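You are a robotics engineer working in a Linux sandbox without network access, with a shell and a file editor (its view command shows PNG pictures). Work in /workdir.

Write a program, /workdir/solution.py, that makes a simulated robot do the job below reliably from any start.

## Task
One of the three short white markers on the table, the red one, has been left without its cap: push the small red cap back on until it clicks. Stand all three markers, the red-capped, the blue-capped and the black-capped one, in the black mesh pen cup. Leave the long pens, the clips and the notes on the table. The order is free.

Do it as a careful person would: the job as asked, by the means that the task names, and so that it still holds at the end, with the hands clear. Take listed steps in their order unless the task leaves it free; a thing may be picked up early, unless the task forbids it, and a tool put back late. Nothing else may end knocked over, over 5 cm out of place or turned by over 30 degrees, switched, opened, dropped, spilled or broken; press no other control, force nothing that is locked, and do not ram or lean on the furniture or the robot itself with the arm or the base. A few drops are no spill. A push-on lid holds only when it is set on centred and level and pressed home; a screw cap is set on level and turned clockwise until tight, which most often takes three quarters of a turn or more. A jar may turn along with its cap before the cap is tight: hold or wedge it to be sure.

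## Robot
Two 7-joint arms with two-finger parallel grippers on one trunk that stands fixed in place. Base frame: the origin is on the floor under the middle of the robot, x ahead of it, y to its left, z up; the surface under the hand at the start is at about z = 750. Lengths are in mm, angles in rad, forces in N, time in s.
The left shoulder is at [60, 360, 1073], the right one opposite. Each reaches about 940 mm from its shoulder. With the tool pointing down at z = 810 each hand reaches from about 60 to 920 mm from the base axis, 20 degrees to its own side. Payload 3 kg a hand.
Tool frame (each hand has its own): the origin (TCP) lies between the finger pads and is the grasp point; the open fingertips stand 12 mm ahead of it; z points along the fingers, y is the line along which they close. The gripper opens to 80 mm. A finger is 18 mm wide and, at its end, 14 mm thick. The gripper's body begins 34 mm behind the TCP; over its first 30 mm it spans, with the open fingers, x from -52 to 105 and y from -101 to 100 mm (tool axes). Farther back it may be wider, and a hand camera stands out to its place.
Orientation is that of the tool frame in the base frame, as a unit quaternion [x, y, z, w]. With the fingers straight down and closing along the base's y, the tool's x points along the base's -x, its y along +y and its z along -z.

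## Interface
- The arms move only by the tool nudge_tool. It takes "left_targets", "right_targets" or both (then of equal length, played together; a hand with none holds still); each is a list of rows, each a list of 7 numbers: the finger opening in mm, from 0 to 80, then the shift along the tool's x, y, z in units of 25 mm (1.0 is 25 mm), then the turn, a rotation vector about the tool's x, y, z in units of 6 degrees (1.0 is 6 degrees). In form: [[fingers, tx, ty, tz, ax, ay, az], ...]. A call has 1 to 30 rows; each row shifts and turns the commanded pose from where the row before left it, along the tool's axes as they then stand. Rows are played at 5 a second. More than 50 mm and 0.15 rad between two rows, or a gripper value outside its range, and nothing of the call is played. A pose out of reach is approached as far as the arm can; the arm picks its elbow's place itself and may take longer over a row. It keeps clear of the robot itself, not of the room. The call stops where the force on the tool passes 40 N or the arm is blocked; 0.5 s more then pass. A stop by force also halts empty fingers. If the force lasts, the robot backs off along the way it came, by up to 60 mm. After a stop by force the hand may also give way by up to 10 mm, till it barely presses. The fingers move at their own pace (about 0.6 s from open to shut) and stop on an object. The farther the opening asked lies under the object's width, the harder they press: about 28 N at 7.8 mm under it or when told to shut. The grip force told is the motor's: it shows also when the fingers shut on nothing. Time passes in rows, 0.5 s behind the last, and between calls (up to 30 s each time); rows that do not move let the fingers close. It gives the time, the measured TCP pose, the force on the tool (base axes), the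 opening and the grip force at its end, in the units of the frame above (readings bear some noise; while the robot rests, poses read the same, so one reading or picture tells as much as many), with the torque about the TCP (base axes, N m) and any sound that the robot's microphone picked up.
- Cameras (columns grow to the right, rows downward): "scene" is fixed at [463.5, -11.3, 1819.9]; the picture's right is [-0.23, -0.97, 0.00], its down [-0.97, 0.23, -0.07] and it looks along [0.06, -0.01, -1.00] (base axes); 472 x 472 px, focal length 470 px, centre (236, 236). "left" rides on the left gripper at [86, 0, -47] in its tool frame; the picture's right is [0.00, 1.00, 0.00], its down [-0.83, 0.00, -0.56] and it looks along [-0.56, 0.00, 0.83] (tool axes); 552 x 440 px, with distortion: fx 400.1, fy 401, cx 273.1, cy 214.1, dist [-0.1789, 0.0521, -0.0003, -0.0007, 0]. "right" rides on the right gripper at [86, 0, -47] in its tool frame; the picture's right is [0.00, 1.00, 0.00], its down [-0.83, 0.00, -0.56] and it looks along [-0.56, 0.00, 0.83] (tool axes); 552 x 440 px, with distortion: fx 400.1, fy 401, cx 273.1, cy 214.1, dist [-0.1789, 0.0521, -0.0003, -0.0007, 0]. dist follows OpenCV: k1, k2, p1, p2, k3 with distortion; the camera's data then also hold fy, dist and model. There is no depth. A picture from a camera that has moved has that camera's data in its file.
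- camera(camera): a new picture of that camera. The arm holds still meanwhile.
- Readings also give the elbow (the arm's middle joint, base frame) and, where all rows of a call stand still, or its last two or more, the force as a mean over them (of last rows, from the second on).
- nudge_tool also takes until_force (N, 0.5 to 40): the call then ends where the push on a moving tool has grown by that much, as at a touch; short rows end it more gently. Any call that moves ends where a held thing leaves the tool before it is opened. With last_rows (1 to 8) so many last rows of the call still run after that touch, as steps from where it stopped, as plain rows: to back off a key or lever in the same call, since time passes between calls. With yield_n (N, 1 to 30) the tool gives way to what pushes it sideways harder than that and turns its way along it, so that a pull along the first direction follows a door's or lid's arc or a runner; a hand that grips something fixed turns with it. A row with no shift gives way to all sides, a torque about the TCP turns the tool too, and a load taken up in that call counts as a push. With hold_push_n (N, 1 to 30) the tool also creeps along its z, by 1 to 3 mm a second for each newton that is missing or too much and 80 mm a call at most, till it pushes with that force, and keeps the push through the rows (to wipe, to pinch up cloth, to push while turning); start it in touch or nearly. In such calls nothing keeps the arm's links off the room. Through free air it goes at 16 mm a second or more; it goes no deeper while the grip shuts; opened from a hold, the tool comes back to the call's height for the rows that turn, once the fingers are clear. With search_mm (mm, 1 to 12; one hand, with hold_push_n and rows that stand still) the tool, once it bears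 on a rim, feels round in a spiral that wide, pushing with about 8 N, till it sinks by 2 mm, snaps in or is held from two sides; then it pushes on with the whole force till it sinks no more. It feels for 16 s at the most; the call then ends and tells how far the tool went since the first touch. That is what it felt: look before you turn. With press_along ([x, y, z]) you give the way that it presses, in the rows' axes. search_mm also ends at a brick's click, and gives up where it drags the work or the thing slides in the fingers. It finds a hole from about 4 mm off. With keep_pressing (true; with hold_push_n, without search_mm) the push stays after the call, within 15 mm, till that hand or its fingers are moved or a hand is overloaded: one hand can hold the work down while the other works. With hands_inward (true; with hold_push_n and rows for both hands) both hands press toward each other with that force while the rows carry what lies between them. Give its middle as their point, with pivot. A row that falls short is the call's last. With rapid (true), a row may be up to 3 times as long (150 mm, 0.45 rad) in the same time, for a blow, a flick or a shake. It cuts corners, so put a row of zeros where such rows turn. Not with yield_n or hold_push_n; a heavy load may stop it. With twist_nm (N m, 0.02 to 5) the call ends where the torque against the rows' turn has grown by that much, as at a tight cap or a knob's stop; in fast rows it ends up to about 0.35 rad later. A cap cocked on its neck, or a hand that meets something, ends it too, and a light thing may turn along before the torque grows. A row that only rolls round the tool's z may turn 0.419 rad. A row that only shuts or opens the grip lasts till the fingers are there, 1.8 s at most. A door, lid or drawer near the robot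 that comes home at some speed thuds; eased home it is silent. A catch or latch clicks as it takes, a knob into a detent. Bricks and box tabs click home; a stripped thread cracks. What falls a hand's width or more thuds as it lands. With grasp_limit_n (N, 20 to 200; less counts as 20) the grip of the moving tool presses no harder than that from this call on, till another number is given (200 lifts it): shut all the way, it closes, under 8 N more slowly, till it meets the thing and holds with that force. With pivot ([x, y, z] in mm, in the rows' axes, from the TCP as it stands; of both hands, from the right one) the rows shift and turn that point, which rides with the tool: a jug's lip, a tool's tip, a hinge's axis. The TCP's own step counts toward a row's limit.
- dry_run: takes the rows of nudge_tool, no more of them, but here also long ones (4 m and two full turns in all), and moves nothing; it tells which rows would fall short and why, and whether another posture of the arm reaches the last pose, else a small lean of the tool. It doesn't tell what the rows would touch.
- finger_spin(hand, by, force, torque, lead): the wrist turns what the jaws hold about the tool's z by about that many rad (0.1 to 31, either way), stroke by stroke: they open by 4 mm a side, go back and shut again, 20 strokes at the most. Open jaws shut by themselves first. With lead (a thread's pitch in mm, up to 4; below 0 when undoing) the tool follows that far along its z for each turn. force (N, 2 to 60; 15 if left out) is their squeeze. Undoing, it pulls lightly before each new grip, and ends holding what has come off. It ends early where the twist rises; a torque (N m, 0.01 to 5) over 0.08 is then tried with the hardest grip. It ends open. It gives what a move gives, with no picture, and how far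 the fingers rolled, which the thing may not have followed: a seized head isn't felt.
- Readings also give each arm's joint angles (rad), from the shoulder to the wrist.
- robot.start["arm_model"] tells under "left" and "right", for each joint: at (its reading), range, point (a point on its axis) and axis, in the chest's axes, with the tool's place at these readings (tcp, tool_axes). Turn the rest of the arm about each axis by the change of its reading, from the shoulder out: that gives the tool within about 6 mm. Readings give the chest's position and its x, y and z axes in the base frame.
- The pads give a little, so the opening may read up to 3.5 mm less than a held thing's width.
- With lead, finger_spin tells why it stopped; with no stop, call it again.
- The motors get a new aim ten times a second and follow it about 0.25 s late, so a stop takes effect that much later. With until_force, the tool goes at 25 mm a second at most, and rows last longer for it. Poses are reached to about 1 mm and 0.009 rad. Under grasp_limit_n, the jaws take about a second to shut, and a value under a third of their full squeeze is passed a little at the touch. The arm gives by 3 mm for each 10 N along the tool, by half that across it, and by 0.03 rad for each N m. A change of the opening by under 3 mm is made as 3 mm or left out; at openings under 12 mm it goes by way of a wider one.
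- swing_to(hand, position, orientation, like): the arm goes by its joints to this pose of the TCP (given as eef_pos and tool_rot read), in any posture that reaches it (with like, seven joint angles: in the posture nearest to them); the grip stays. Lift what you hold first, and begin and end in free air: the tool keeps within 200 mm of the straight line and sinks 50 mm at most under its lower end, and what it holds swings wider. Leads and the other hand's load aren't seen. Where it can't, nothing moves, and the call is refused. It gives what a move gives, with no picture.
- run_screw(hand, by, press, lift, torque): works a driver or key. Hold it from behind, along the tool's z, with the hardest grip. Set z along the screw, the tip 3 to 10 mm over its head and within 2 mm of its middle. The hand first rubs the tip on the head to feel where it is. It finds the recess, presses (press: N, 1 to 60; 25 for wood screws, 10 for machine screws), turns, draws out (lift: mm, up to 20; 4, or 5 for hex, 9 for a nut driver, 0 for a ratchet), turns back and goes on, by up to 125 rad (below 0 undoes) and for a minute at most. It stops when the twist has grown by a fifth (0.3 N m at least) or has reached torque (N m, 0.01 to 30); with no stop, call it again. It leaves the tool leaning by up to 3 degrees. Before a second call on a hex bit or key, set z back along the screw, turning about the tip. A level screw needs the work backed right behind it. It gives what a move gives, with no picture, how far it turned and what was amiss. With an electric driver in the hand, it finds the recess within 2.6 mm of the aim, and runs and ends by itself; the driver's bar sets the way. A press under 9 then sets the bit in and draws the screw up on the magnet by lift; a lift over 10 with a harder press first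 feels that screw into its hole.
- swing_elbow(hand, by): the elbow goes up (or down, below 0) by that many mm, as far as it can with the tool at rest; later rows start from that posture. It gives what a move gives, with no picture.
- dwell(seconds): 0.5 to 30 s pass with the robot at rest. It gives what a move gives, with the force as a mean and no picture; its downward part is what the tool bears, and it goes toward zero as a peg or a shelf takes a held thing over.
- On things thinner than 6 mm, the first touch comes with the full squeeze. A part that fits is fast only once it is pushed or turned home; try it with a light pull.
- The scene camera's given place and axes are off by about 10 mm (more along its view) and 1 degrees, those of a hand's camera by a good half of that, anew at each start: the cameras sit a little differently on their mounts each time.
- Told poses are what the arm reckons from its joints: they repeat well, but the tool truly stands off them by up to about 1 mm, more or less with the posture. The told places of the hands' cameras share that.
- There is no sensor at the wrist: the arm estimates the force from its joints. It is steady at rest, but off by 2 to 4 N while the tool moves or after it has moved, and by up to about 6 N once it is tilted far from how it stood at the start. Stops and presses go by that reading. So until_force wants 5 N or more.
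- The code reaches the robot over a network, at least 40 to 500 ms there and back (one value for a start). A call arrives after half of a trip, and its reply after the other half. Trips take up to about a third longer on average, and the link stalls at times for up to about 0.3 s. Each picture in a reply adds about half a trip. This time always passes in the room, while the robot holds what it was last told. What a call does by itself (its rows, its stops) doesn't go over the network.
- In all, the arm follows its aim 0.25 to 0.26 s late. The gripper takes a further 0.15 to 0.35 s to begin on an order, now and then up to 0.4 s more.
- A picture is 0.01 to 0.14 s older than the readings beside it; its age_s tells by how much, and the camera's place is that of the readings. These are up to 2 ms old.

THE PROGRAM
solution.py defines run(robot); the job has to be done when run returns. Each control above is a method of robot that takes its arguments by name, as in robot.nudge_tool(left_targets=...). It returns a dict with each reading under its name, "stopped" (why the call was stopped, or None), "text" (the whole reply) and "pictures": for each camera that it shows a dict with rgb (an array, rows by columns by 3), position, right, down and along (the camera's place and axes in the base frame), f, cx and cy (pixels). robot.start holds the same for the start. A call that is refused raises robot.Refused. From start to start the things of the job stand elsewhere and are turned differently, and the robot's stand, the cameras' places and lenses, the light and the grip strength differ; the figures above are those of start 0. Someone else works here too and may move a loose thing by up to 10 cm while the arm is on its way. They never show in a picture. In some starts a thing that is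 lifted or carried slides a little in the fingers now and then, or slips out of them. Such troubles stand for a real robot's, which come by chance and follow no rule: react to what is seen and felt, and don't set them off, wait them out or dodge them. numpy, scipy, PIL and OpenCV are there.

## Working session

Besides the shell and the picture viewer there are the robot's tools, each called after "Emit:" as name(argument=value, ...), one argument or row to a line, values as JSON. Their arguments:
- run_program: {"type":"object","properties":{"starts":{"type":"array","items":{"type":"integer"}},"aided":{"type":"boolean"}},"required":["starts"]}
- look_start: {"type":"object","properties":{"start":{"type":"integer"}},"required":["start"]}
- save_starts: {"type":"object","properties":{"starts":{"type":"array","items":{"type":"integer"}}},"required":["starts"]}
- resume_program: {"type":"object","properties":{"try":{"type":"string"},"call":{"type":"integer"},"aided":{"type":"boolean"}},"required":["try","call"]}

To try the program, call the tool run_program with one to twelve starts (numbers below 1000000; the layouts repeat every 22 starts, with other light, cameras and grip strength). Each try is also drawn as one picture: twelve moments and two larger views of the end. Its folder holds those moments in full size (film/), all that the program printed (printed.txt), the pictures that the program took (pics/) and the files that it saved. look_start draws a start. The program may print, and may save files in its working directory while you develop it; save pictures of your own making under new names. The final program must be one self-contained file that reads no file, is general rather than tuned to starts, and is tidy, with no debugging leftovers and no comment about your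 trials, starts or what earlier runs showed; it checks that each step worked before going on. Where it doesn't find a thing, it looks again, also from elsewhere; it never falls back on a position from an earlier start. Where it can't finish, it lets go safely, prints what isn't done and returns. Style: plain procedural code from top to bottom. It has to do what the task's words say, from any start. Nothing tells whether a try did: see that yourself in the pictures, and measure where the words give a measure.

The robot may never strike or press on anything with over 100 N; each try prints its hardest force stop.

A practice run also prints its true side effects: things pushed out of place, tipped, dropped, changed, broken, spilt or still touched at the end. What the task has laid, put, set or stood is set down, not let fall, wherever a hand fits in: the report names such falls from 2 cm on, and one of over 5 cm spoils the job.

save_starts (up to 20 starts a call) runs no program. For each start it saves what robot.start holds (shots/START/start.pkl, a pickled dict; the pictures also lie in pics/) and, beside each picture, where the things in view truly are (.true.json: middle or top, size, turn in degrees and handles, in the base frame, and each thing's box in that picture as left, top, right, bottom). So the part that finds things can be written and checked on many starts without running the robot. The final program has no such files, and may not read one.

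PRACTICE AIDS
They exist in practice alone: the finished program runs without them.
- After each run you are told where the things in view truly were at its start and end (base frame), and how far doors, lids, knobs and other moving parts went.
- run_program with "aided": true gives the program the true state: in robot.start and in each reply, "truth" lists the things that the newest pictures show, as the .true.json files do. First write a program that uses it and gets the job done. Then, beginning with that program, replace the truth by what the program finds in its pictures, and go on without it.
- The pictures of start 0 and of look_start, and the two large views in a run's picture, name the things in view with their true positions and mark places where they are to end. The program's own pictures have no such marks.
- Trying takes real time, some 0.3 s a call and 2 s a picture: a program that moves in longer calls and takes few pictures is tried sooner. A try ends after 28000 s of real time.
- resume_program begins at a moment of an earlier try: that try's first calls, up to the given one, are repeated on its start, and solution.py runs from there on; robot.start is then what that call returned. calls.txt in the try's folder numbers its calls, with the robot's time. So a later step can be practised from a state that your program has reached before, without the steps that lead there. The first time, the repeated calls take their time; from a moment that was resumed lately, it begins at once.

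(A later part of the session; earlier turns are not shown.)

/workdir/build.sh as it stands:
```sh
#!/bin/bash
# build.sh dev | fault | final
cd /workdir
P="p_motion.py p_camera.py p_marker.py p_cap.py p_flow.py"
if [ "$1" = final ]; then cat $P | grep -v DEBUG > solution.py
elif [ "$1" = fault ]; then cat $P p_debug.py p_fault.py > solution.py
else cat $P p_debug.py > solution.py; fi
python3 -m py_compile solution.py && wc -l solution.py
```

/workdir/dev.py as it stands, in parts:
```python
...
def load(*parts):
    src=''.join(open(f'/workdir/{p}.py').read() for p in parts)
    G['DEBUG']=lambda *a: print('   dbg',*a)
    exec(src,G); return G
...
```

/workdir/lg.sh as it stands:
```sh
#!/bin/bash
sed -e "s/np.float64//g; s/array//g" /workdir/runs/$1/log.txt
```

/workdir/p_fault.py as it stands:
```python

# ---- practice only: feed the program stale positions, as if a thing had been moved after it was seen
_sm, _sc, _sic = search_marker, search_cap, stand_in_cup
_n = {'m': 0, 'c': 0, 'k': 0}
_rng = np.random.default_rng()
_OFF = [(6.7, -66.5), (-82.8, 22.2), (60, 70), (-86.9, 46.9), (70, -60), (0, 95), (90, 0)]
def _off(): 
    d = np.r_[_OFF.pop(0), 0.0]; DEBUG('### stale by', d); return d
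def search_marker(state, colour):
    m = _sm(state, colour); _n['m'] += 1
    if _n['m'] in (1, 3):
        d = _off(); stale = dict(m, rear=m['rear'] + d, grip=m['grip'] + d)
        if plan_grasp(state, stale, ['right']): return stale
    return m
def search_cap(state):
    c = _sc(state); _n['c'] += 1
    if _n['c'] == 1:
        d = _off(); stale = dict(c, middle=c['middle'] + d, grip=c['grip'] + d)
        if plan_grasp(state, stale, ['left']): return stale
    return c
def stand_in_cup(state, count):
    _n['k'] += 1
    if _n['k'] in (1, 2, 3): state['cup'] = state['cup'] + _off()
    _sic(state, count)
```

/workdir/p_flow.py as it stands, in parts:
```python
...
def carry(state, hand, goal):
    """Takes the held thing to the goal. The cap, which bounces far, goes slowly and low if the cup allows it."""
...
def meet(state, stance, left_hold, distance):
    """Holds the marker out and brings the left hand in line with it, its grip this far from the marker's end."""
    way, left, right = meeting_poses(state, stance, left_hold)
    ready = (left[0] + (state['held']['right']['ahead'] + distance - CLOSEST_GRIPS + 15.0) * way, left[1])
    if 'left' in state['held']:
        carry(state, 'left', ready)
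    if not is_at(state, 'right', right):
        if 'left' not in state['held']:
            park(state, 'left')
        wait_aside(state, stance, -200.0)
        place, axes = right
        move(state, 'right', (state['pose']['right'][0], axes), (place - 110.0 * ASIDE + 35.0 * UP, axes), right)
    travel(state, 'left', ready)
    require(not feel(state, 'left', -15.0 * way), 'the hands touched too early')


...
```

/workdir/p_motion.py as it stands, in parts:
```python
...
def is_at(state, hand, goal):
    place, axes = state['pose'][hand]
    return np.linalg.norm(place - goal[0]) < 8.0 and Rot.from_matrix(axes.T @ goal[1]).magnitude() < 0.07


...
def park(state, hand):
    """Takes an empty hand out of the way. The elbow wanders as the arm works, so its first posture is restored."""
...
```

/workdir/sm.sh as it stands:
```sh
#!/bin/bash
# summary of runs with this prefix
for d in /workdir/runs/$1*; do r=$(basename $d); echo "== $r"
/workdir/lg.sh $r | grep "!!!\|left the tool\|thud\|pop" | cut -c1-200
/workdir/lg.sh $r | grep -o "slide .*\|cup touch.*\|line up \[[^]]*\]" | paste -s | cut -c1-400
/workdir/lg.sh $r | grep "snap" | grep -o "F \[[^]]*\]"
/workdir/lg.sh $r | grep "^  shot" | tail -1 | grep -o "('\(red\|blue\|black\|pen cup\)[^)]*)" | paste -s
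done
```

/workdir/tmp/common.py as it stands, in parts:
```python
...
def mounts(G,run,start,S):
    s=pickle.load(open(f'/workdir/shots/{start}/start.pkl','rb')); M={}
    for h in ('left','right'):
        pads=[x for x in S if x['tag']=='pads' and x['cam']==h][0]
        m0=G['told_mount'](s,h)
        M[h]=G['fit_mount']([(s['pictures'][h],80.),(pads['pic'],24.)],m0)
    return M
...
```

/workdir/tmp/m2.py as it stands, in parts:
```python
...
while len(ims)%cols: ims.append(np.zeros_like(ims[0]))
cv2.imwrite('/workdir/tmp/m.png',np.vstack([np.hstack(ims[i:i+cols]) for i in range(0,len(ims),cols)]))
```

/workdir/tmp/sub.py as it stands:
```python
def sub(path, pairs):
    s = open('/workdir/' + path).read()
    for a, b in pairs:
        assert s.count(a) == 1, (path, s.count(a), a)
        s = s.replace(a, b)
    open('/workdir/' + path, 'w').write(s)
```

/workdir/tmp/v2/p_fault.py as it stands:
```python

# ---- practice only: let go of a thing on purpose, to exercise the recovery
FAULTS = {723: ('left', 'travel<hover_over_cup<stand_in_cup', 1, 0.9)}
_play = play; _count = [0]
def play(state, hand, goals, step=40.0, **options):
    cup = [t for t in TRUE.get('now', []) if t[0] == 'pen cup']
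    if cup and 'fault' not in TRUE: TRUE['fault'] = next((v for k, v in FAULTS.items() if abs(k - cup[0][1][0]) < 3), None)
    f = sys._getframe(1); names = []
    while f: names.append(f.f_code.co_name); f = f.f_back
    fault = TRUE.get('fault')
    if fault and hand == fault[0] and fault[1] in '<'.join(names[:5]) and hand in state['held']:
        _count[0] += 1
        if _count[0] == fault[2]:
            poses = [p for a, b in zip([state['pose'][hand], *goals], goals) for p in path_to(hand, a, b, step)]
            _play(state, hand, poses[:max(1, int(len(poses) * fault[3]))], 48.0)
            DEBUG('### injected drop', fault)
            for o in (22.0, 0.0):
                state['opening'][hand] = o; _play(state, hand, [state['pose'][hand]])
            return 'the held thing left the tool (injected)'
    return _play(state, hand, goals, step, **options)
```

```bash
cd /workdir; ./sm.sh 020 | cut -c1-300; cat > tmp/margins.py <<'EOF'
import sys,glob,re,numpy as np
lo=np.array([-2.86,-1.73,-2.86,0.105,-2.86,-0.576,-3.648]);hi=np.array([2.86,1.73,2.86,3.037,2.86,3.124,2.077])
for d in sorted(glob.glob('/workdir/runs/'+sys.argv[1]+'*')):
    L=open(d+'/log.txt').read().replace('np.float64','').replace('array','').splitlines()
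    worst=[];fl=0;err=(0,'');mounts=[];fits=[];cap=[]
    for l in L:
        m=re.search(r'^(\S+) (\S+) ([lr]) \[.*?\] e \[(.*?)\] (\S+) F .* q ((?:-?\d\.\d\d ?){7})',l)
        if m:
            q=np.array(m[6].split(),float);mg=np.minimum(q-lo,hi-q);worst.append((round(float(mg.min()),2),int(mg.argmin())+1,m[3],m[2]))
            fl=max(fl,abs(q[2]))
        if l.strip().startswith('mount'): mounts.append(' '.join(l.split()[-2:]))
        if l.strip().startswith('markers'): fits+= [float(x) for x in re.findall(r', (-?\d\.\d+), True\)',l)]
        if l.strip().startswith('cap {'): cap+=[round(float(x),2) for x in re.findall(r"'error': \(?([\d.]+)",l)]
    print(d[-7:],min(worst),'max|q3|',fl,mounts,'fits',min([f for f in fits if f>0.15]),max([f for f in fits if f<=0.15],default=None),'cap',cap)
EOF
python3 tmp/margins.py 020
```

```text
== 020_start24
slide 0.5	cup touch True [-2.2  0.9  4.2] True	slide -1.75	cup touch True [-0.3 -0.2  1.2] True	line up [-1.8 -1.9 -2.3]	line up [ 0.  -0.5  0.3]	slide -2.75	cup touch True [ 0.1 -1.   1.6] True
F [-4.0, 3.7, 4.2]
('red', [730, 163, 798], 139.0, 22)	('pen cup', [748, 170, 799], -173.0, 0)	('blue', [737, 184, 798], 128.0, 24)	('black', [728, 175, 799], -177.0, 19)
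== 020_start25
slide -2.0	cup touch True [-0.3  0.4  0.1] True	slide -1.75	cup touch True [-0.   0.2  0.1] True	line up [-2.  -2.3 -1.5]	line up [-0.2 -0.4 -0. ]	slide -1.75	cup touch True [ 1.1  1.3 -0.6] True
F [-4.1, 11.1, 4.2]
('red', [664, 177, 798], 96.0, 24)	('pen cup', [681, 186, 799], -91.0, 0)	('blue', [668, 201, 798], 142.0, 23)	('black', [662, 192, 799], -172.0, 20)
== 020_start26
slide -2.75	cup touch True [-1.1  0.6  1.1] True	slide -2.0	cup touch True [-1.2  1.7  1.2] True	line up [-2.5 -2.5  0.1]	line up [ 0.2 -0.1  0. ]	slide -3.25	cup touch True [-1.7  0.3  1.6] True
F [-3.5, 8.1, 9.3]
('red', [756, 166, 798], 132.0, 21)	('pen cup', [775, 173, 799], 31.0, 0)	('blue', [762, 189, 798], 137.0, 23)	('black', [755, 179, 799], -171.0, 19)
== 020_start27
slide -1.0	cup touch True [1.5 3.4 0.2] True	slide -1.5	cup touch True [1.3 2.2 1.4] True	line up [-2.  -3.2 -2.5]	line up [-0.5 -0.8  0.4]	line up [ 0.2  0.4 -0.4]	slide -4.25	cup touch True [0.2 1.  0. ] True
F [-1.6, 6.6, 8.0]
('red', [810, 193, 797], 137.0, 25)	('pen cup', [825, 203, 799], -29.0, 0)	('blue', [814, 217, 797], 136.0, 27)	('black', [807, 208, 798], 178.0, 23)
== 020_start28
slide -0.25	cup touch True [-0.8 -1.6  2.1] True	slide -1.75	cup touch True [-1.9  1.7  1.5] True	line up [-2.8  2.1 -0.2]	line up [ 0.  -0.6 -0.2]	slide -1.25	cup touch True [0.1 0.5 2.2] True
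F [-1.1, 2.9, 3.3]
('red', [675, 252, 798], 139.0, 22)	('pen cup', [692, 262, 799], -102.0, 0)	('blue', [677, 276, 798], 147.0, 23)	('black', [671, 263, 799], -170.0, 18)
== 020_start30
slide 0.25	cup touch True [ 0.1  0.1 -0.1] True	slide -0.25	cup touch True [-0.2 -0.1  0.2] True	line up [ 1.  -5.4 -0.7]	line up [-0.5 -0.5 -0.8]	slide -0.5	cup touch True [2.4 0.  0.1] True
F [-4.4, 10.1, 9.8]
('red', [688, 46, 797], 123.0, 26)	('pen cup', [704, 47, 799], -20.0, 0)	('blue', [697, 66, 798], 131.0, 22)	('black', [688, 57, 799], 177.0, 20)
== 020_start31
slide -0.25	cup touch True [ 2.  -0.7 -0. ] True	slide -1.0	cup touch True [ 2.5 -0.5 -1. ] True	line up [-0.5 -1.7 -1.3]	line up [-0.8  0.3 -0.2]	slide -1.25	cup touch True [ 0.8 -0.9 -1. ] True
F [-5.1, 9.6, 8.9]
('red', [658, 155, 798], 133.0, 24)	('pen cup', [675, 159, 799], -3.0, 0)	('blue', [667, 176, 798], 139.0, 24)	('black', [658, 167, 798], -178.0, 21)
== 020_start32
slide -0.25	cup touch True [ 3.  -1.   0.6] True	slide 0.25	cup touch True [ 2.5 -1.5  0.7] True	line up [ 0.2 -4.1  0.3]	line up [-0.2 -0.6 -0. ]	slide -2.5	cup touch True [ 2.3  0.3 -1.5] True
F [-1.4, 10.4, 13.5]
('red', [707, 124, 797], 136.0, 26)	('pen cup', [722, 129, 799], 62.0, 0)	('blue', [713, 143, 797], 138.0, 26)	('black', [705, 135, 798], -178.0, 22)
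start24 (0.24, 4, 'l', 'park<clear_hands') max|q3| 0.83 ['40 40', '40 40'] fits 0.48 0.04 cap [0.2, 0.22, 0.17, 0.24]
start25 (0.24, 4, 'l', 'park<view_place') max|q3| 0.91 ['38 40', '40 40'] fits 0.6 None cap [0.23, 0.24, 0.16, 0.27]
start26 (0.24, 4, 'l', 'park<clear_hands') max|q3| 0.86 ['39 40', '38 38'] fits 0.49 -0.1 cap [0.26, 0.28, 0.15, 0.24]
start27 (0.23, 4, 'l', 'park<view_place') max|q3| 0.89 ['40 40', '40 40'] fits 0.62 0.03 cap [0.2, 0.38, 0.15, 0.22]
start28 (-0.0, 7, 'l', 'feel<stand_in_cup') max|q3| 2.33 ['40 40', '40 40'] fits 0.52 -0.02 cap [0.26, 0.23, 0.17, 0.27]
start30 (0.23, 4, 'l', 'park<pick_up_marker') max|q3| 0.88 ['40 40', '40 40'] fits 0.56 None cap [0.27, 0.36, 0.2, 0.33]
start31 (0.24, 4, 'l', 'park<clear_hands') max|q3| 1.03 ['40 40', '40 40'] fits 0.6 0.01 cap [0.23, 0.25, 0.18, 0.3]
start32 (0.23, 4, 'l', 'park<pick_up_marker') max|q3| 0.87 ['40 40', '40 40'] fits 0.45 0.03 cap [0.27, 0.33, 0.16, 0.24]
```

```bash
cd /workdir && ./lg.sh 020_start28 | grep " l \[" | grep "cup\|park\|hand_over" | sed -e 's/ w \[[^]]*\]//; s/ F \[[^]]*\]//' | cut -c1-150 | head -32; for d in runs/020*; do ./lg.sh $(basename $d) | grep "feel<stand_in_cup" | head -1 | sed -e 's/ e .* q / q /' | cut -c1-110; done; python3 - <<'EOF'
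import json,glob
out=[]
for k in range(20):
    f=glob.glob(f'/workdir/shots/{k}/**/*scene*.true.json',recursive=True)[0]
    t=json.load(open(f)); t=t if isinstance(t,list) else t.get('things',t)
    c=[x for x in t if x['name']=='pen cup'][0]
    out.append((k,[round(v) for v in c['centre'][:2]]))
print(out)
EOF
```

```text
2.0 park<calibrate l [400.  429.5 999.3] e [ 0.  -0.5 -0.7] 0.2 q -0.08 -0.54 -0.13 2.79 -0.08 0.89 -0.14  
14.3 hover_over_cup<search_cup l [669.7 242.9 979.2] e [-0.6  0.1  0.9] 0.5 q 0.31 0.26 -0.13 2.01 0.04 0.75 -3.17  
20.7 park<view_place l [401.1 429.8 999.6] e [ 1.1 -0.2 -0.4] 0.4 q -0.07 -0.54 -0.15 2.79 -0.09 0.88 -0.13  
59.7 meet<hand_over l [458.9 108.5 856.2] e [-0.7 -0.3 -0.1] 0.3 q 0.72 0.20 -0.32 2.57 1.96 0.82 -1.12  
63.0 feel<hand_over l [470.1  75.6 832.2] e [0.2 0.3 0.7] 0.0 q 0.74 0.32 -0.27 2.48 2.05 0.82 -1.14  
64.8 set_fingers<hand_over l [470.   75.7 832.3] e [-0.1  0.1  0.1] 0.2 q 0.74 0.32 -0.27 2.48 2.05 0.82 -1.14  
80.1 hover_over_cup<stand_in_cup l [609.1 204.7 972.8] e [-0.3  1.7 -1.2] 0.3 q 0.57 0.12 -0.33 2.26 0.55 0.61 -2.33  
83.1 hover_over_cup<stand_in_cup l [676.  263.6 978.4] e [-0.  -0.3  0.1] 0.4 q 0.51 0.29 -0.37 2.00 0.15 0.76 -3.23  
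84.0 stand_in_cup l [676.8 264.7 968.8] e [1.2 0.7 0.5] 0.4 q 0.54 0.31 -0.41 2.00 0.17 0.75 -3.26  
89.0 feel<stand_in_cup l [676.2 262.7 859.6] e [ 0.6 -1.3 -0.7] 0.0 q 0.48 0.50 -0.33 2.02 0.29 0.54 -3.33  
91.6 feel<stand_in_cup l [676.3 262.7 850.7] e [ 0.1  0.  17.1] 0.0 q 0.47 0.52 -0.31 2.02 0.29 0.52 -3.34  stopped in row 10 (left hand): the force o
92.9 set_fingers<stand_in_cup l [676.3 262.6 850.7] e [1.6 0.2 0.3] 0.2 q 0.47 0.52 -0.31 2.02 0.29 0.52 -3.34  
94.6 stand_in_cup l [675.5 262.5 895.5] e [-0.8 -0.1 -0.2] 0.0 q 0.49 0.43 -0.34 2.03 0.24 0.60 -3.30  
100.4 park<survey l [399.3 430.4 998.7] e [-0.7  0.4 -1.3] 0.5 q 0.21 -0.58 -0.44 2.79 -0.29 0.91 0.02  
101.7 park<survey l [ 400.4  429.5 1000. ] e [ 0.4 -0.5  0. ] 0.3 q -0.08 -0.54 -0.13 2.79 -0.08 0.88 -0.13  
107.7 hover_over_cup<search_cup l [675.  243.1 977.8] e [-0.3  0.3 -0.5] 0.4 q 0.30 0.28 -0.12 1.98 0.06 0.76 -3.18  
114.1 park<view_place l [ 400.7  430.2 1000.6] e [0.7 0.2 0.6] 0.6 q -0.07 -0.54 -0.14 2.79 -0.10 0.89 -0.12  
138.9 meet<hand_over l [459.6 107.6 856.7] e [-0.  -1.2  0.4] 0.3 q 0.73 0.21 -0.32 2.57 1.96 0.82 -1.11  
142.2 feel<hand_over l [468.3  74.6 830.1] e [ 0.5  0.3 -0.1] 0.0 q 0.75 0.33 -0.27 2.48 2.06 0.83 -1.15  
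143.9 set_fingers<hand_over l [468.3  74.7 830.3] e [0.  0.1 0.2] 0.0 q 0.75 0.33 -0.27 2.48 2.06 0.83 -1.14  
157.8 hover_over_cup<stand_in_cup l [613.9 211.  974.8] e [-1.1  0.7  0.8] 0.6 q 0.56 0.13 -0.34 2.25 0.55 0.61 -2.33  
160.7 hover_over_cup<stand_in_cup l [685.2 274.9 978.2] e [ 0.  -0.3 -0.1] 0.4 q 0.50 0.31 -0.38 1.96 0.17 0.78 -3.27  
161.7 stand_in_cup l [686.6 275.8 968.6] e [1.2 0.2 0.3] 0.4 q 0.49 0.33 -0.38 1.97 0.18 0.74 -3.29  
166.6 feel<stand_in_cup l [684.8 276.6 859.4] e [-0.6  1.  -0.9] 0.1 q 0.45 0.52 -0.32 2.00 0.30 0.53 -3.37  
169.2 feel<stand_in_cup l [685.1 277.4 850.1] e [ 0.3  0.8 16.7] 0.0 q 0.44 0.54 -0.30 2.00 0.30 0.52 -3.37  stopped in row 10 (left hand): the force 
170.5 set_fingers<stand_in_cup l [685.1 277.3 850. ] e [1.6 0.  0.2] 0.1 q 0.44 0.54 -0.30 2.00 0.30 0.52 -3.37  
172.1 stand_in_cup l [685.5 276.6 894.8] e [ 0.4 -0.7 -0.2] 0.0 q 0.45 0.45 -0.33 2.00 0.25 0.60 -3.33  
177.9 park<survey l [ 400.5  429.4 1001.5] e [ 0.5 -0.6  1.5] 0.5 q 0.21 -0.58 -0.42 2.78 -0.29 0.92 0.03  
179.2 park<survey l [400.3 430.1 999.9] e [ 0.3  0.1 -0.1] 0.2 q -0.09 -0.54 -0.12 2.79 -0.08 0.88 -0.14  
185.3 hover_over_cup<search_cup l [669.1 242.4 976.9] e [-1.2 -0.4 -1.4] 0.4 q 0.31 0.27 -0.12 2.01 0.04 0.76 -3.17  
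191.6 park<view_place l [ 400.6  430.  1000.5] e [0.6 0.  0.5] 0.4 q -0.08 -0.54 -0.13 2.79 -0.09 0.89 -0.13  
210.3 park<pick_up_marker l [ 398.9  428.7 1001.7] e [-1.1 -1.3  1.7] 0.3 q -0.32 -0.55 0.12 2.79 0.08 0.90 -0.26  
90.4 feel<stand_in_cup l [731.9 173.9 859.4] q 0.53 0.68 -0.28 1.71 0.28 0.66 -3.31  
94.9 feel<stand_in_cup l [665.1 191.4 859.7] q 0.56 0.51 -0.28 2.01 0.26 0.54 -3.32  
90.2 feel<stand_in_cup l [759.8 177.5 860. ] q 0.56 0.77 -0.37 1.58 0.38 0.74 -3.36  
91.5 feel<stand_in_cup l [812.4 207.5 859.5] q 0.47 0.92 -0.38 1.31 0.40 0.87 -3.34  
89.0 feel<stand_in_cup l [676.2 262.7 859.6] q 0.48 0.50 -0.33 2.02 0.29 0.54 -3.33  
92.7 feel<stand_in_cup l [690.5  55.7 859.6] q 0.70 0.69 -0.28 1.70 0.28 0.67 -3.31  
87.2 feel<stand_in_cup l [662.7 164.  859.7] q 0.55 0.52 -0.24 1.99 0.22 0.54 -3.29  
94.0 feel<stand_in_cup l [709.8 134.7 859.5] q 0.64 0.66 -0.33 1.75 0.33 0.65 -3.35  
[(0, [752, 140]), (1, [723, 290]), (2, [748, 170]), (3, [681, 186]), (4, [775, 173]), (5, [825, 201]), (6, [693, 261]), (7, [781, 132]), (8, [704, 47]), (9, [675, 159]), (10, [722, 129]), (11, [902, 219]), (12, [649, 291]), (13, [732, 302]), (14, [672, 29]), (15, [703, 211]), (16, [617, 338]), (17, [856, 64]), (18, [908, 255]), (19, [755, 113])]
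```

```bash
cd /workdir && ./lg.sh 020_start28 | grep " l \[" | sed -e 's/ w \[[^]]*\]//; s/ F \[[^]]*\]//' | cut -c1-140 | tail -32
```

```text
236.0 approach<pick_up_cap l [509.1 -30.3 810.7] e [-0.4 -0.2  0.7] 0.2 q 0.50 0.56 0.21 2.04 -0.21 0.57 -0.65  
237.4 close_on<pick_up_cap l [510.  -28.6 810.9] e [ 0.6  0.4 -0.1] 0.3 q 0.49 0.56 0.21 2.04 -0.21 0.57 -0.65  
239.6 feel<close_on l [509.9 -28.9 770.7] e [ 0.5  0.1 -0.3] 0.0 q 0.51 0.65 0.19 2.01 -0.24 0.50 -0.63  
240.8 set_fingers<close_on l [509.5 -28.5 770.9] e [-0.4  0.4  0.2] 0.4 q 0.52 0.65 0.18 2.02 -0.24 0.49 -0.62  
242.2 close_on<pick_up_cap l [509.3 -27.9 802.6] e [-0.2  0.6 -0.3] 0.4 q 0.49 0.57 0.21 2.04 -0.22 0.55 -0.64  
247.1 carry<meet l [459.3 107.7 855.4] e [-0.1 -0.1 -0.4] 0.4 q -0.65 0.41 1.05 2.53 1.92 0.47 -1.31  
252.7 feel<meet l [462.1  95.2 846.7] e [-0.3 -0.3  0. ] 0.2 q -0.58 0.47 1.01 2.49 1.96 0.44 -1.36  
253.9 line_up_cap<push_cap_on l [465.2  93.6 845.2] e [ 0.7  0.1 -0.1] 0.1 q -0.57 0.48 1.00 2.48 1.96 0.43 -1.36  
257.1 feel<push_cap_on l [469.9  77.2 832.8] e [0.2 0.7 0.1] 0.1 q -0.51 0.56 0.96 2.42 2.01 0.39 -1.44  
258.2 push_cap_on l [470.2  75.6 831.8] e [-0.1 -0.   0.1] 0.0 q -0.50 0.56 0.96 2.41 2.02 0.39 -1.44  
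259.4 push_cap_on l [470.5  73.4 830.6] e [-0.1 -0.6 -0.1] 0.1 q -0.49 0.57 0.95 2.41 2.02 0.38 -1.45  
260.6 push_cap_on l [471.2  72.4 829.9] e [0.3 0.6 0.4] 0.1 q -0.49 0.57 0.95 2.40 2.03 0.38 -1.45  
261.8 push_cap_on l [472.   71.4 829. ] e [0.4 0.6 0.2] 0.0 q -0.48 0.58 0.95 2.40 2.03 0.38 -1.45  
262.9 push_cap_on l [471.7  69.9 827.9] e [-0.7  0.1  0. ] 0.2 q -0.47 0.58 0.94 2.40 2.03 0.38 -1.46 snap 
264.1 set_fingers<push_cap_on l [472.4  68.6 826.8] e [ 0.7 -1.3 -1.1] 0.0 q -0.47 0.59 0.94 2.39 2.04 0.38 -1.46  
265.5 push_cap_on l [460.  111.3 857.7] e [-0.5 -0.8 -0.5] 0.0 q -0.68 0.41 1.07 2.54 1.90 0.46 -1.29  
266.9 feel<meet l [463.  100.  849.9] e [-0.2  0.6  0.8] 0.0 q -0.62 0.46 1.03 2.50 1.94 0.43 -1.34  
268.9 feel<hand_over l [469.5  73.9 830.8] e [-0.2 -0.1 -0.1] 0.0 q -0.49 0.56 0.95 2.41 2.02 0.39 -1.44  
270.1 set_fingers<hand_over l [469.6  74.  830.9] e [0.1 0.1 0.1] 0.0 q -0.49 0.56 0.95 2.41 2.02 0.39 -1.44  
284.9 hover_over_cup<stand_in_cup l [612.  195.5 973.9] e [-0.1  1.  -0.1] 0.5 q -1.67 -0.41 1.86 2.20 0.98 0.81 -2.57  
287.8 hover_over_cup<stand_in_cup l [680.2 251.8 978.3] e [-0.1 -0.4  0. ] 0.4 q -1.99 -0.56 2.06 1.94 0.64 0.89 -3.53  
288.7 stand_in_cup l [682.1 253.  968.5] e [1.4 0.7 0.2] 0.3 q -2.01 -0.57 2.08 1.94 0.66 0.88 -3.53  
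293.7 feel<stand_in_cup l [682.3 253.4 860.2] e [ 1.6  1.1 -0.1] 0.2 q -2.15 -0.73 2.27 1.95 0.85 0.72 -3.65  
296.3 feel<stand_in_cup l [682.1 253.2 850.6] e [-0.2 -0.2 16.4] 0.0 q -2.19 -0.73 2.33 1.95 0.82 0.69 -3.64  stopped in row 10 (left hand):
297.4 set_fingers<stand_in_cup l [682.1 253.3 850.6] e [1.3 0.6 0.2] 0.1 q -2.19 -0.73 2.33 1.95 0.82 0.69 -3.64  
299.0 stand_in_cup l [682.  252.9 895.1] e [-0.1 -0.4 -0.5] 0.0 q -2.13 -0.65 2.24 1.96 0.75 0.75 -3.59  
304.8 park<survey l [ 400.4  430.1 1001.2] e [0.4 0.1 1.2] 0.4 q -1.33 -1.09 1.08 2.71 0.93 1.32 -0.94  
307.5 park<survey l [ 399.8  430.  1000.2] e [-0.2  0.   0.2] 0.3 q -0.09 -0.54 -0.12 2.79 -0.08 0.89 -0.14  
313.6 hover_over_cup<search_cup l [671.1 243.5 977.5] e [ 0.8  0.7 -0.8] 0.4 q 0.30 0.27 -0.11 2.00 0.04 0.75 -3.17  
314.6 set_fingers<clear_hands l [670.8 243.4 977.5] e [1.3 0.2 0.4] 0.2 q 0.30 0.27 -0.12 2.01 0.04 0.75 -3.17  
315.5 set_fingers<clear_hands l [670.9 243.4 977.1] e [ 0.1  0.  -0.4] 0.4 q 0.30 0.27 -0.12 2.00 0.04 0.75 -3.16  
322.8 park<clear_hands l [400.8 431.3 999.3] e [ 0.8  1.3 -0.7] 0.3 q -0.07 -0.54 -0.14 2.79 -0.09 0.88 -0.14  
```

```bash
cd /workdir && python3 - <<'EOF'
import sys; sys.path.insert(0,'/workdir/tmp')
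from sub import sub
sub('p_flow.py', [
("""        carry(state, 'left', ready)
    if not is_at(state, 'right', right):
        if 'left' not in state['held']:
            park(state, 'left')
""", """        carry(state, 'left', ready)
    else:
        park(state, 'left')
    if not is_at(state, 'right', right):
"""),
])
EOF
./build.sh dev
```

```text
1175 solution.py
```

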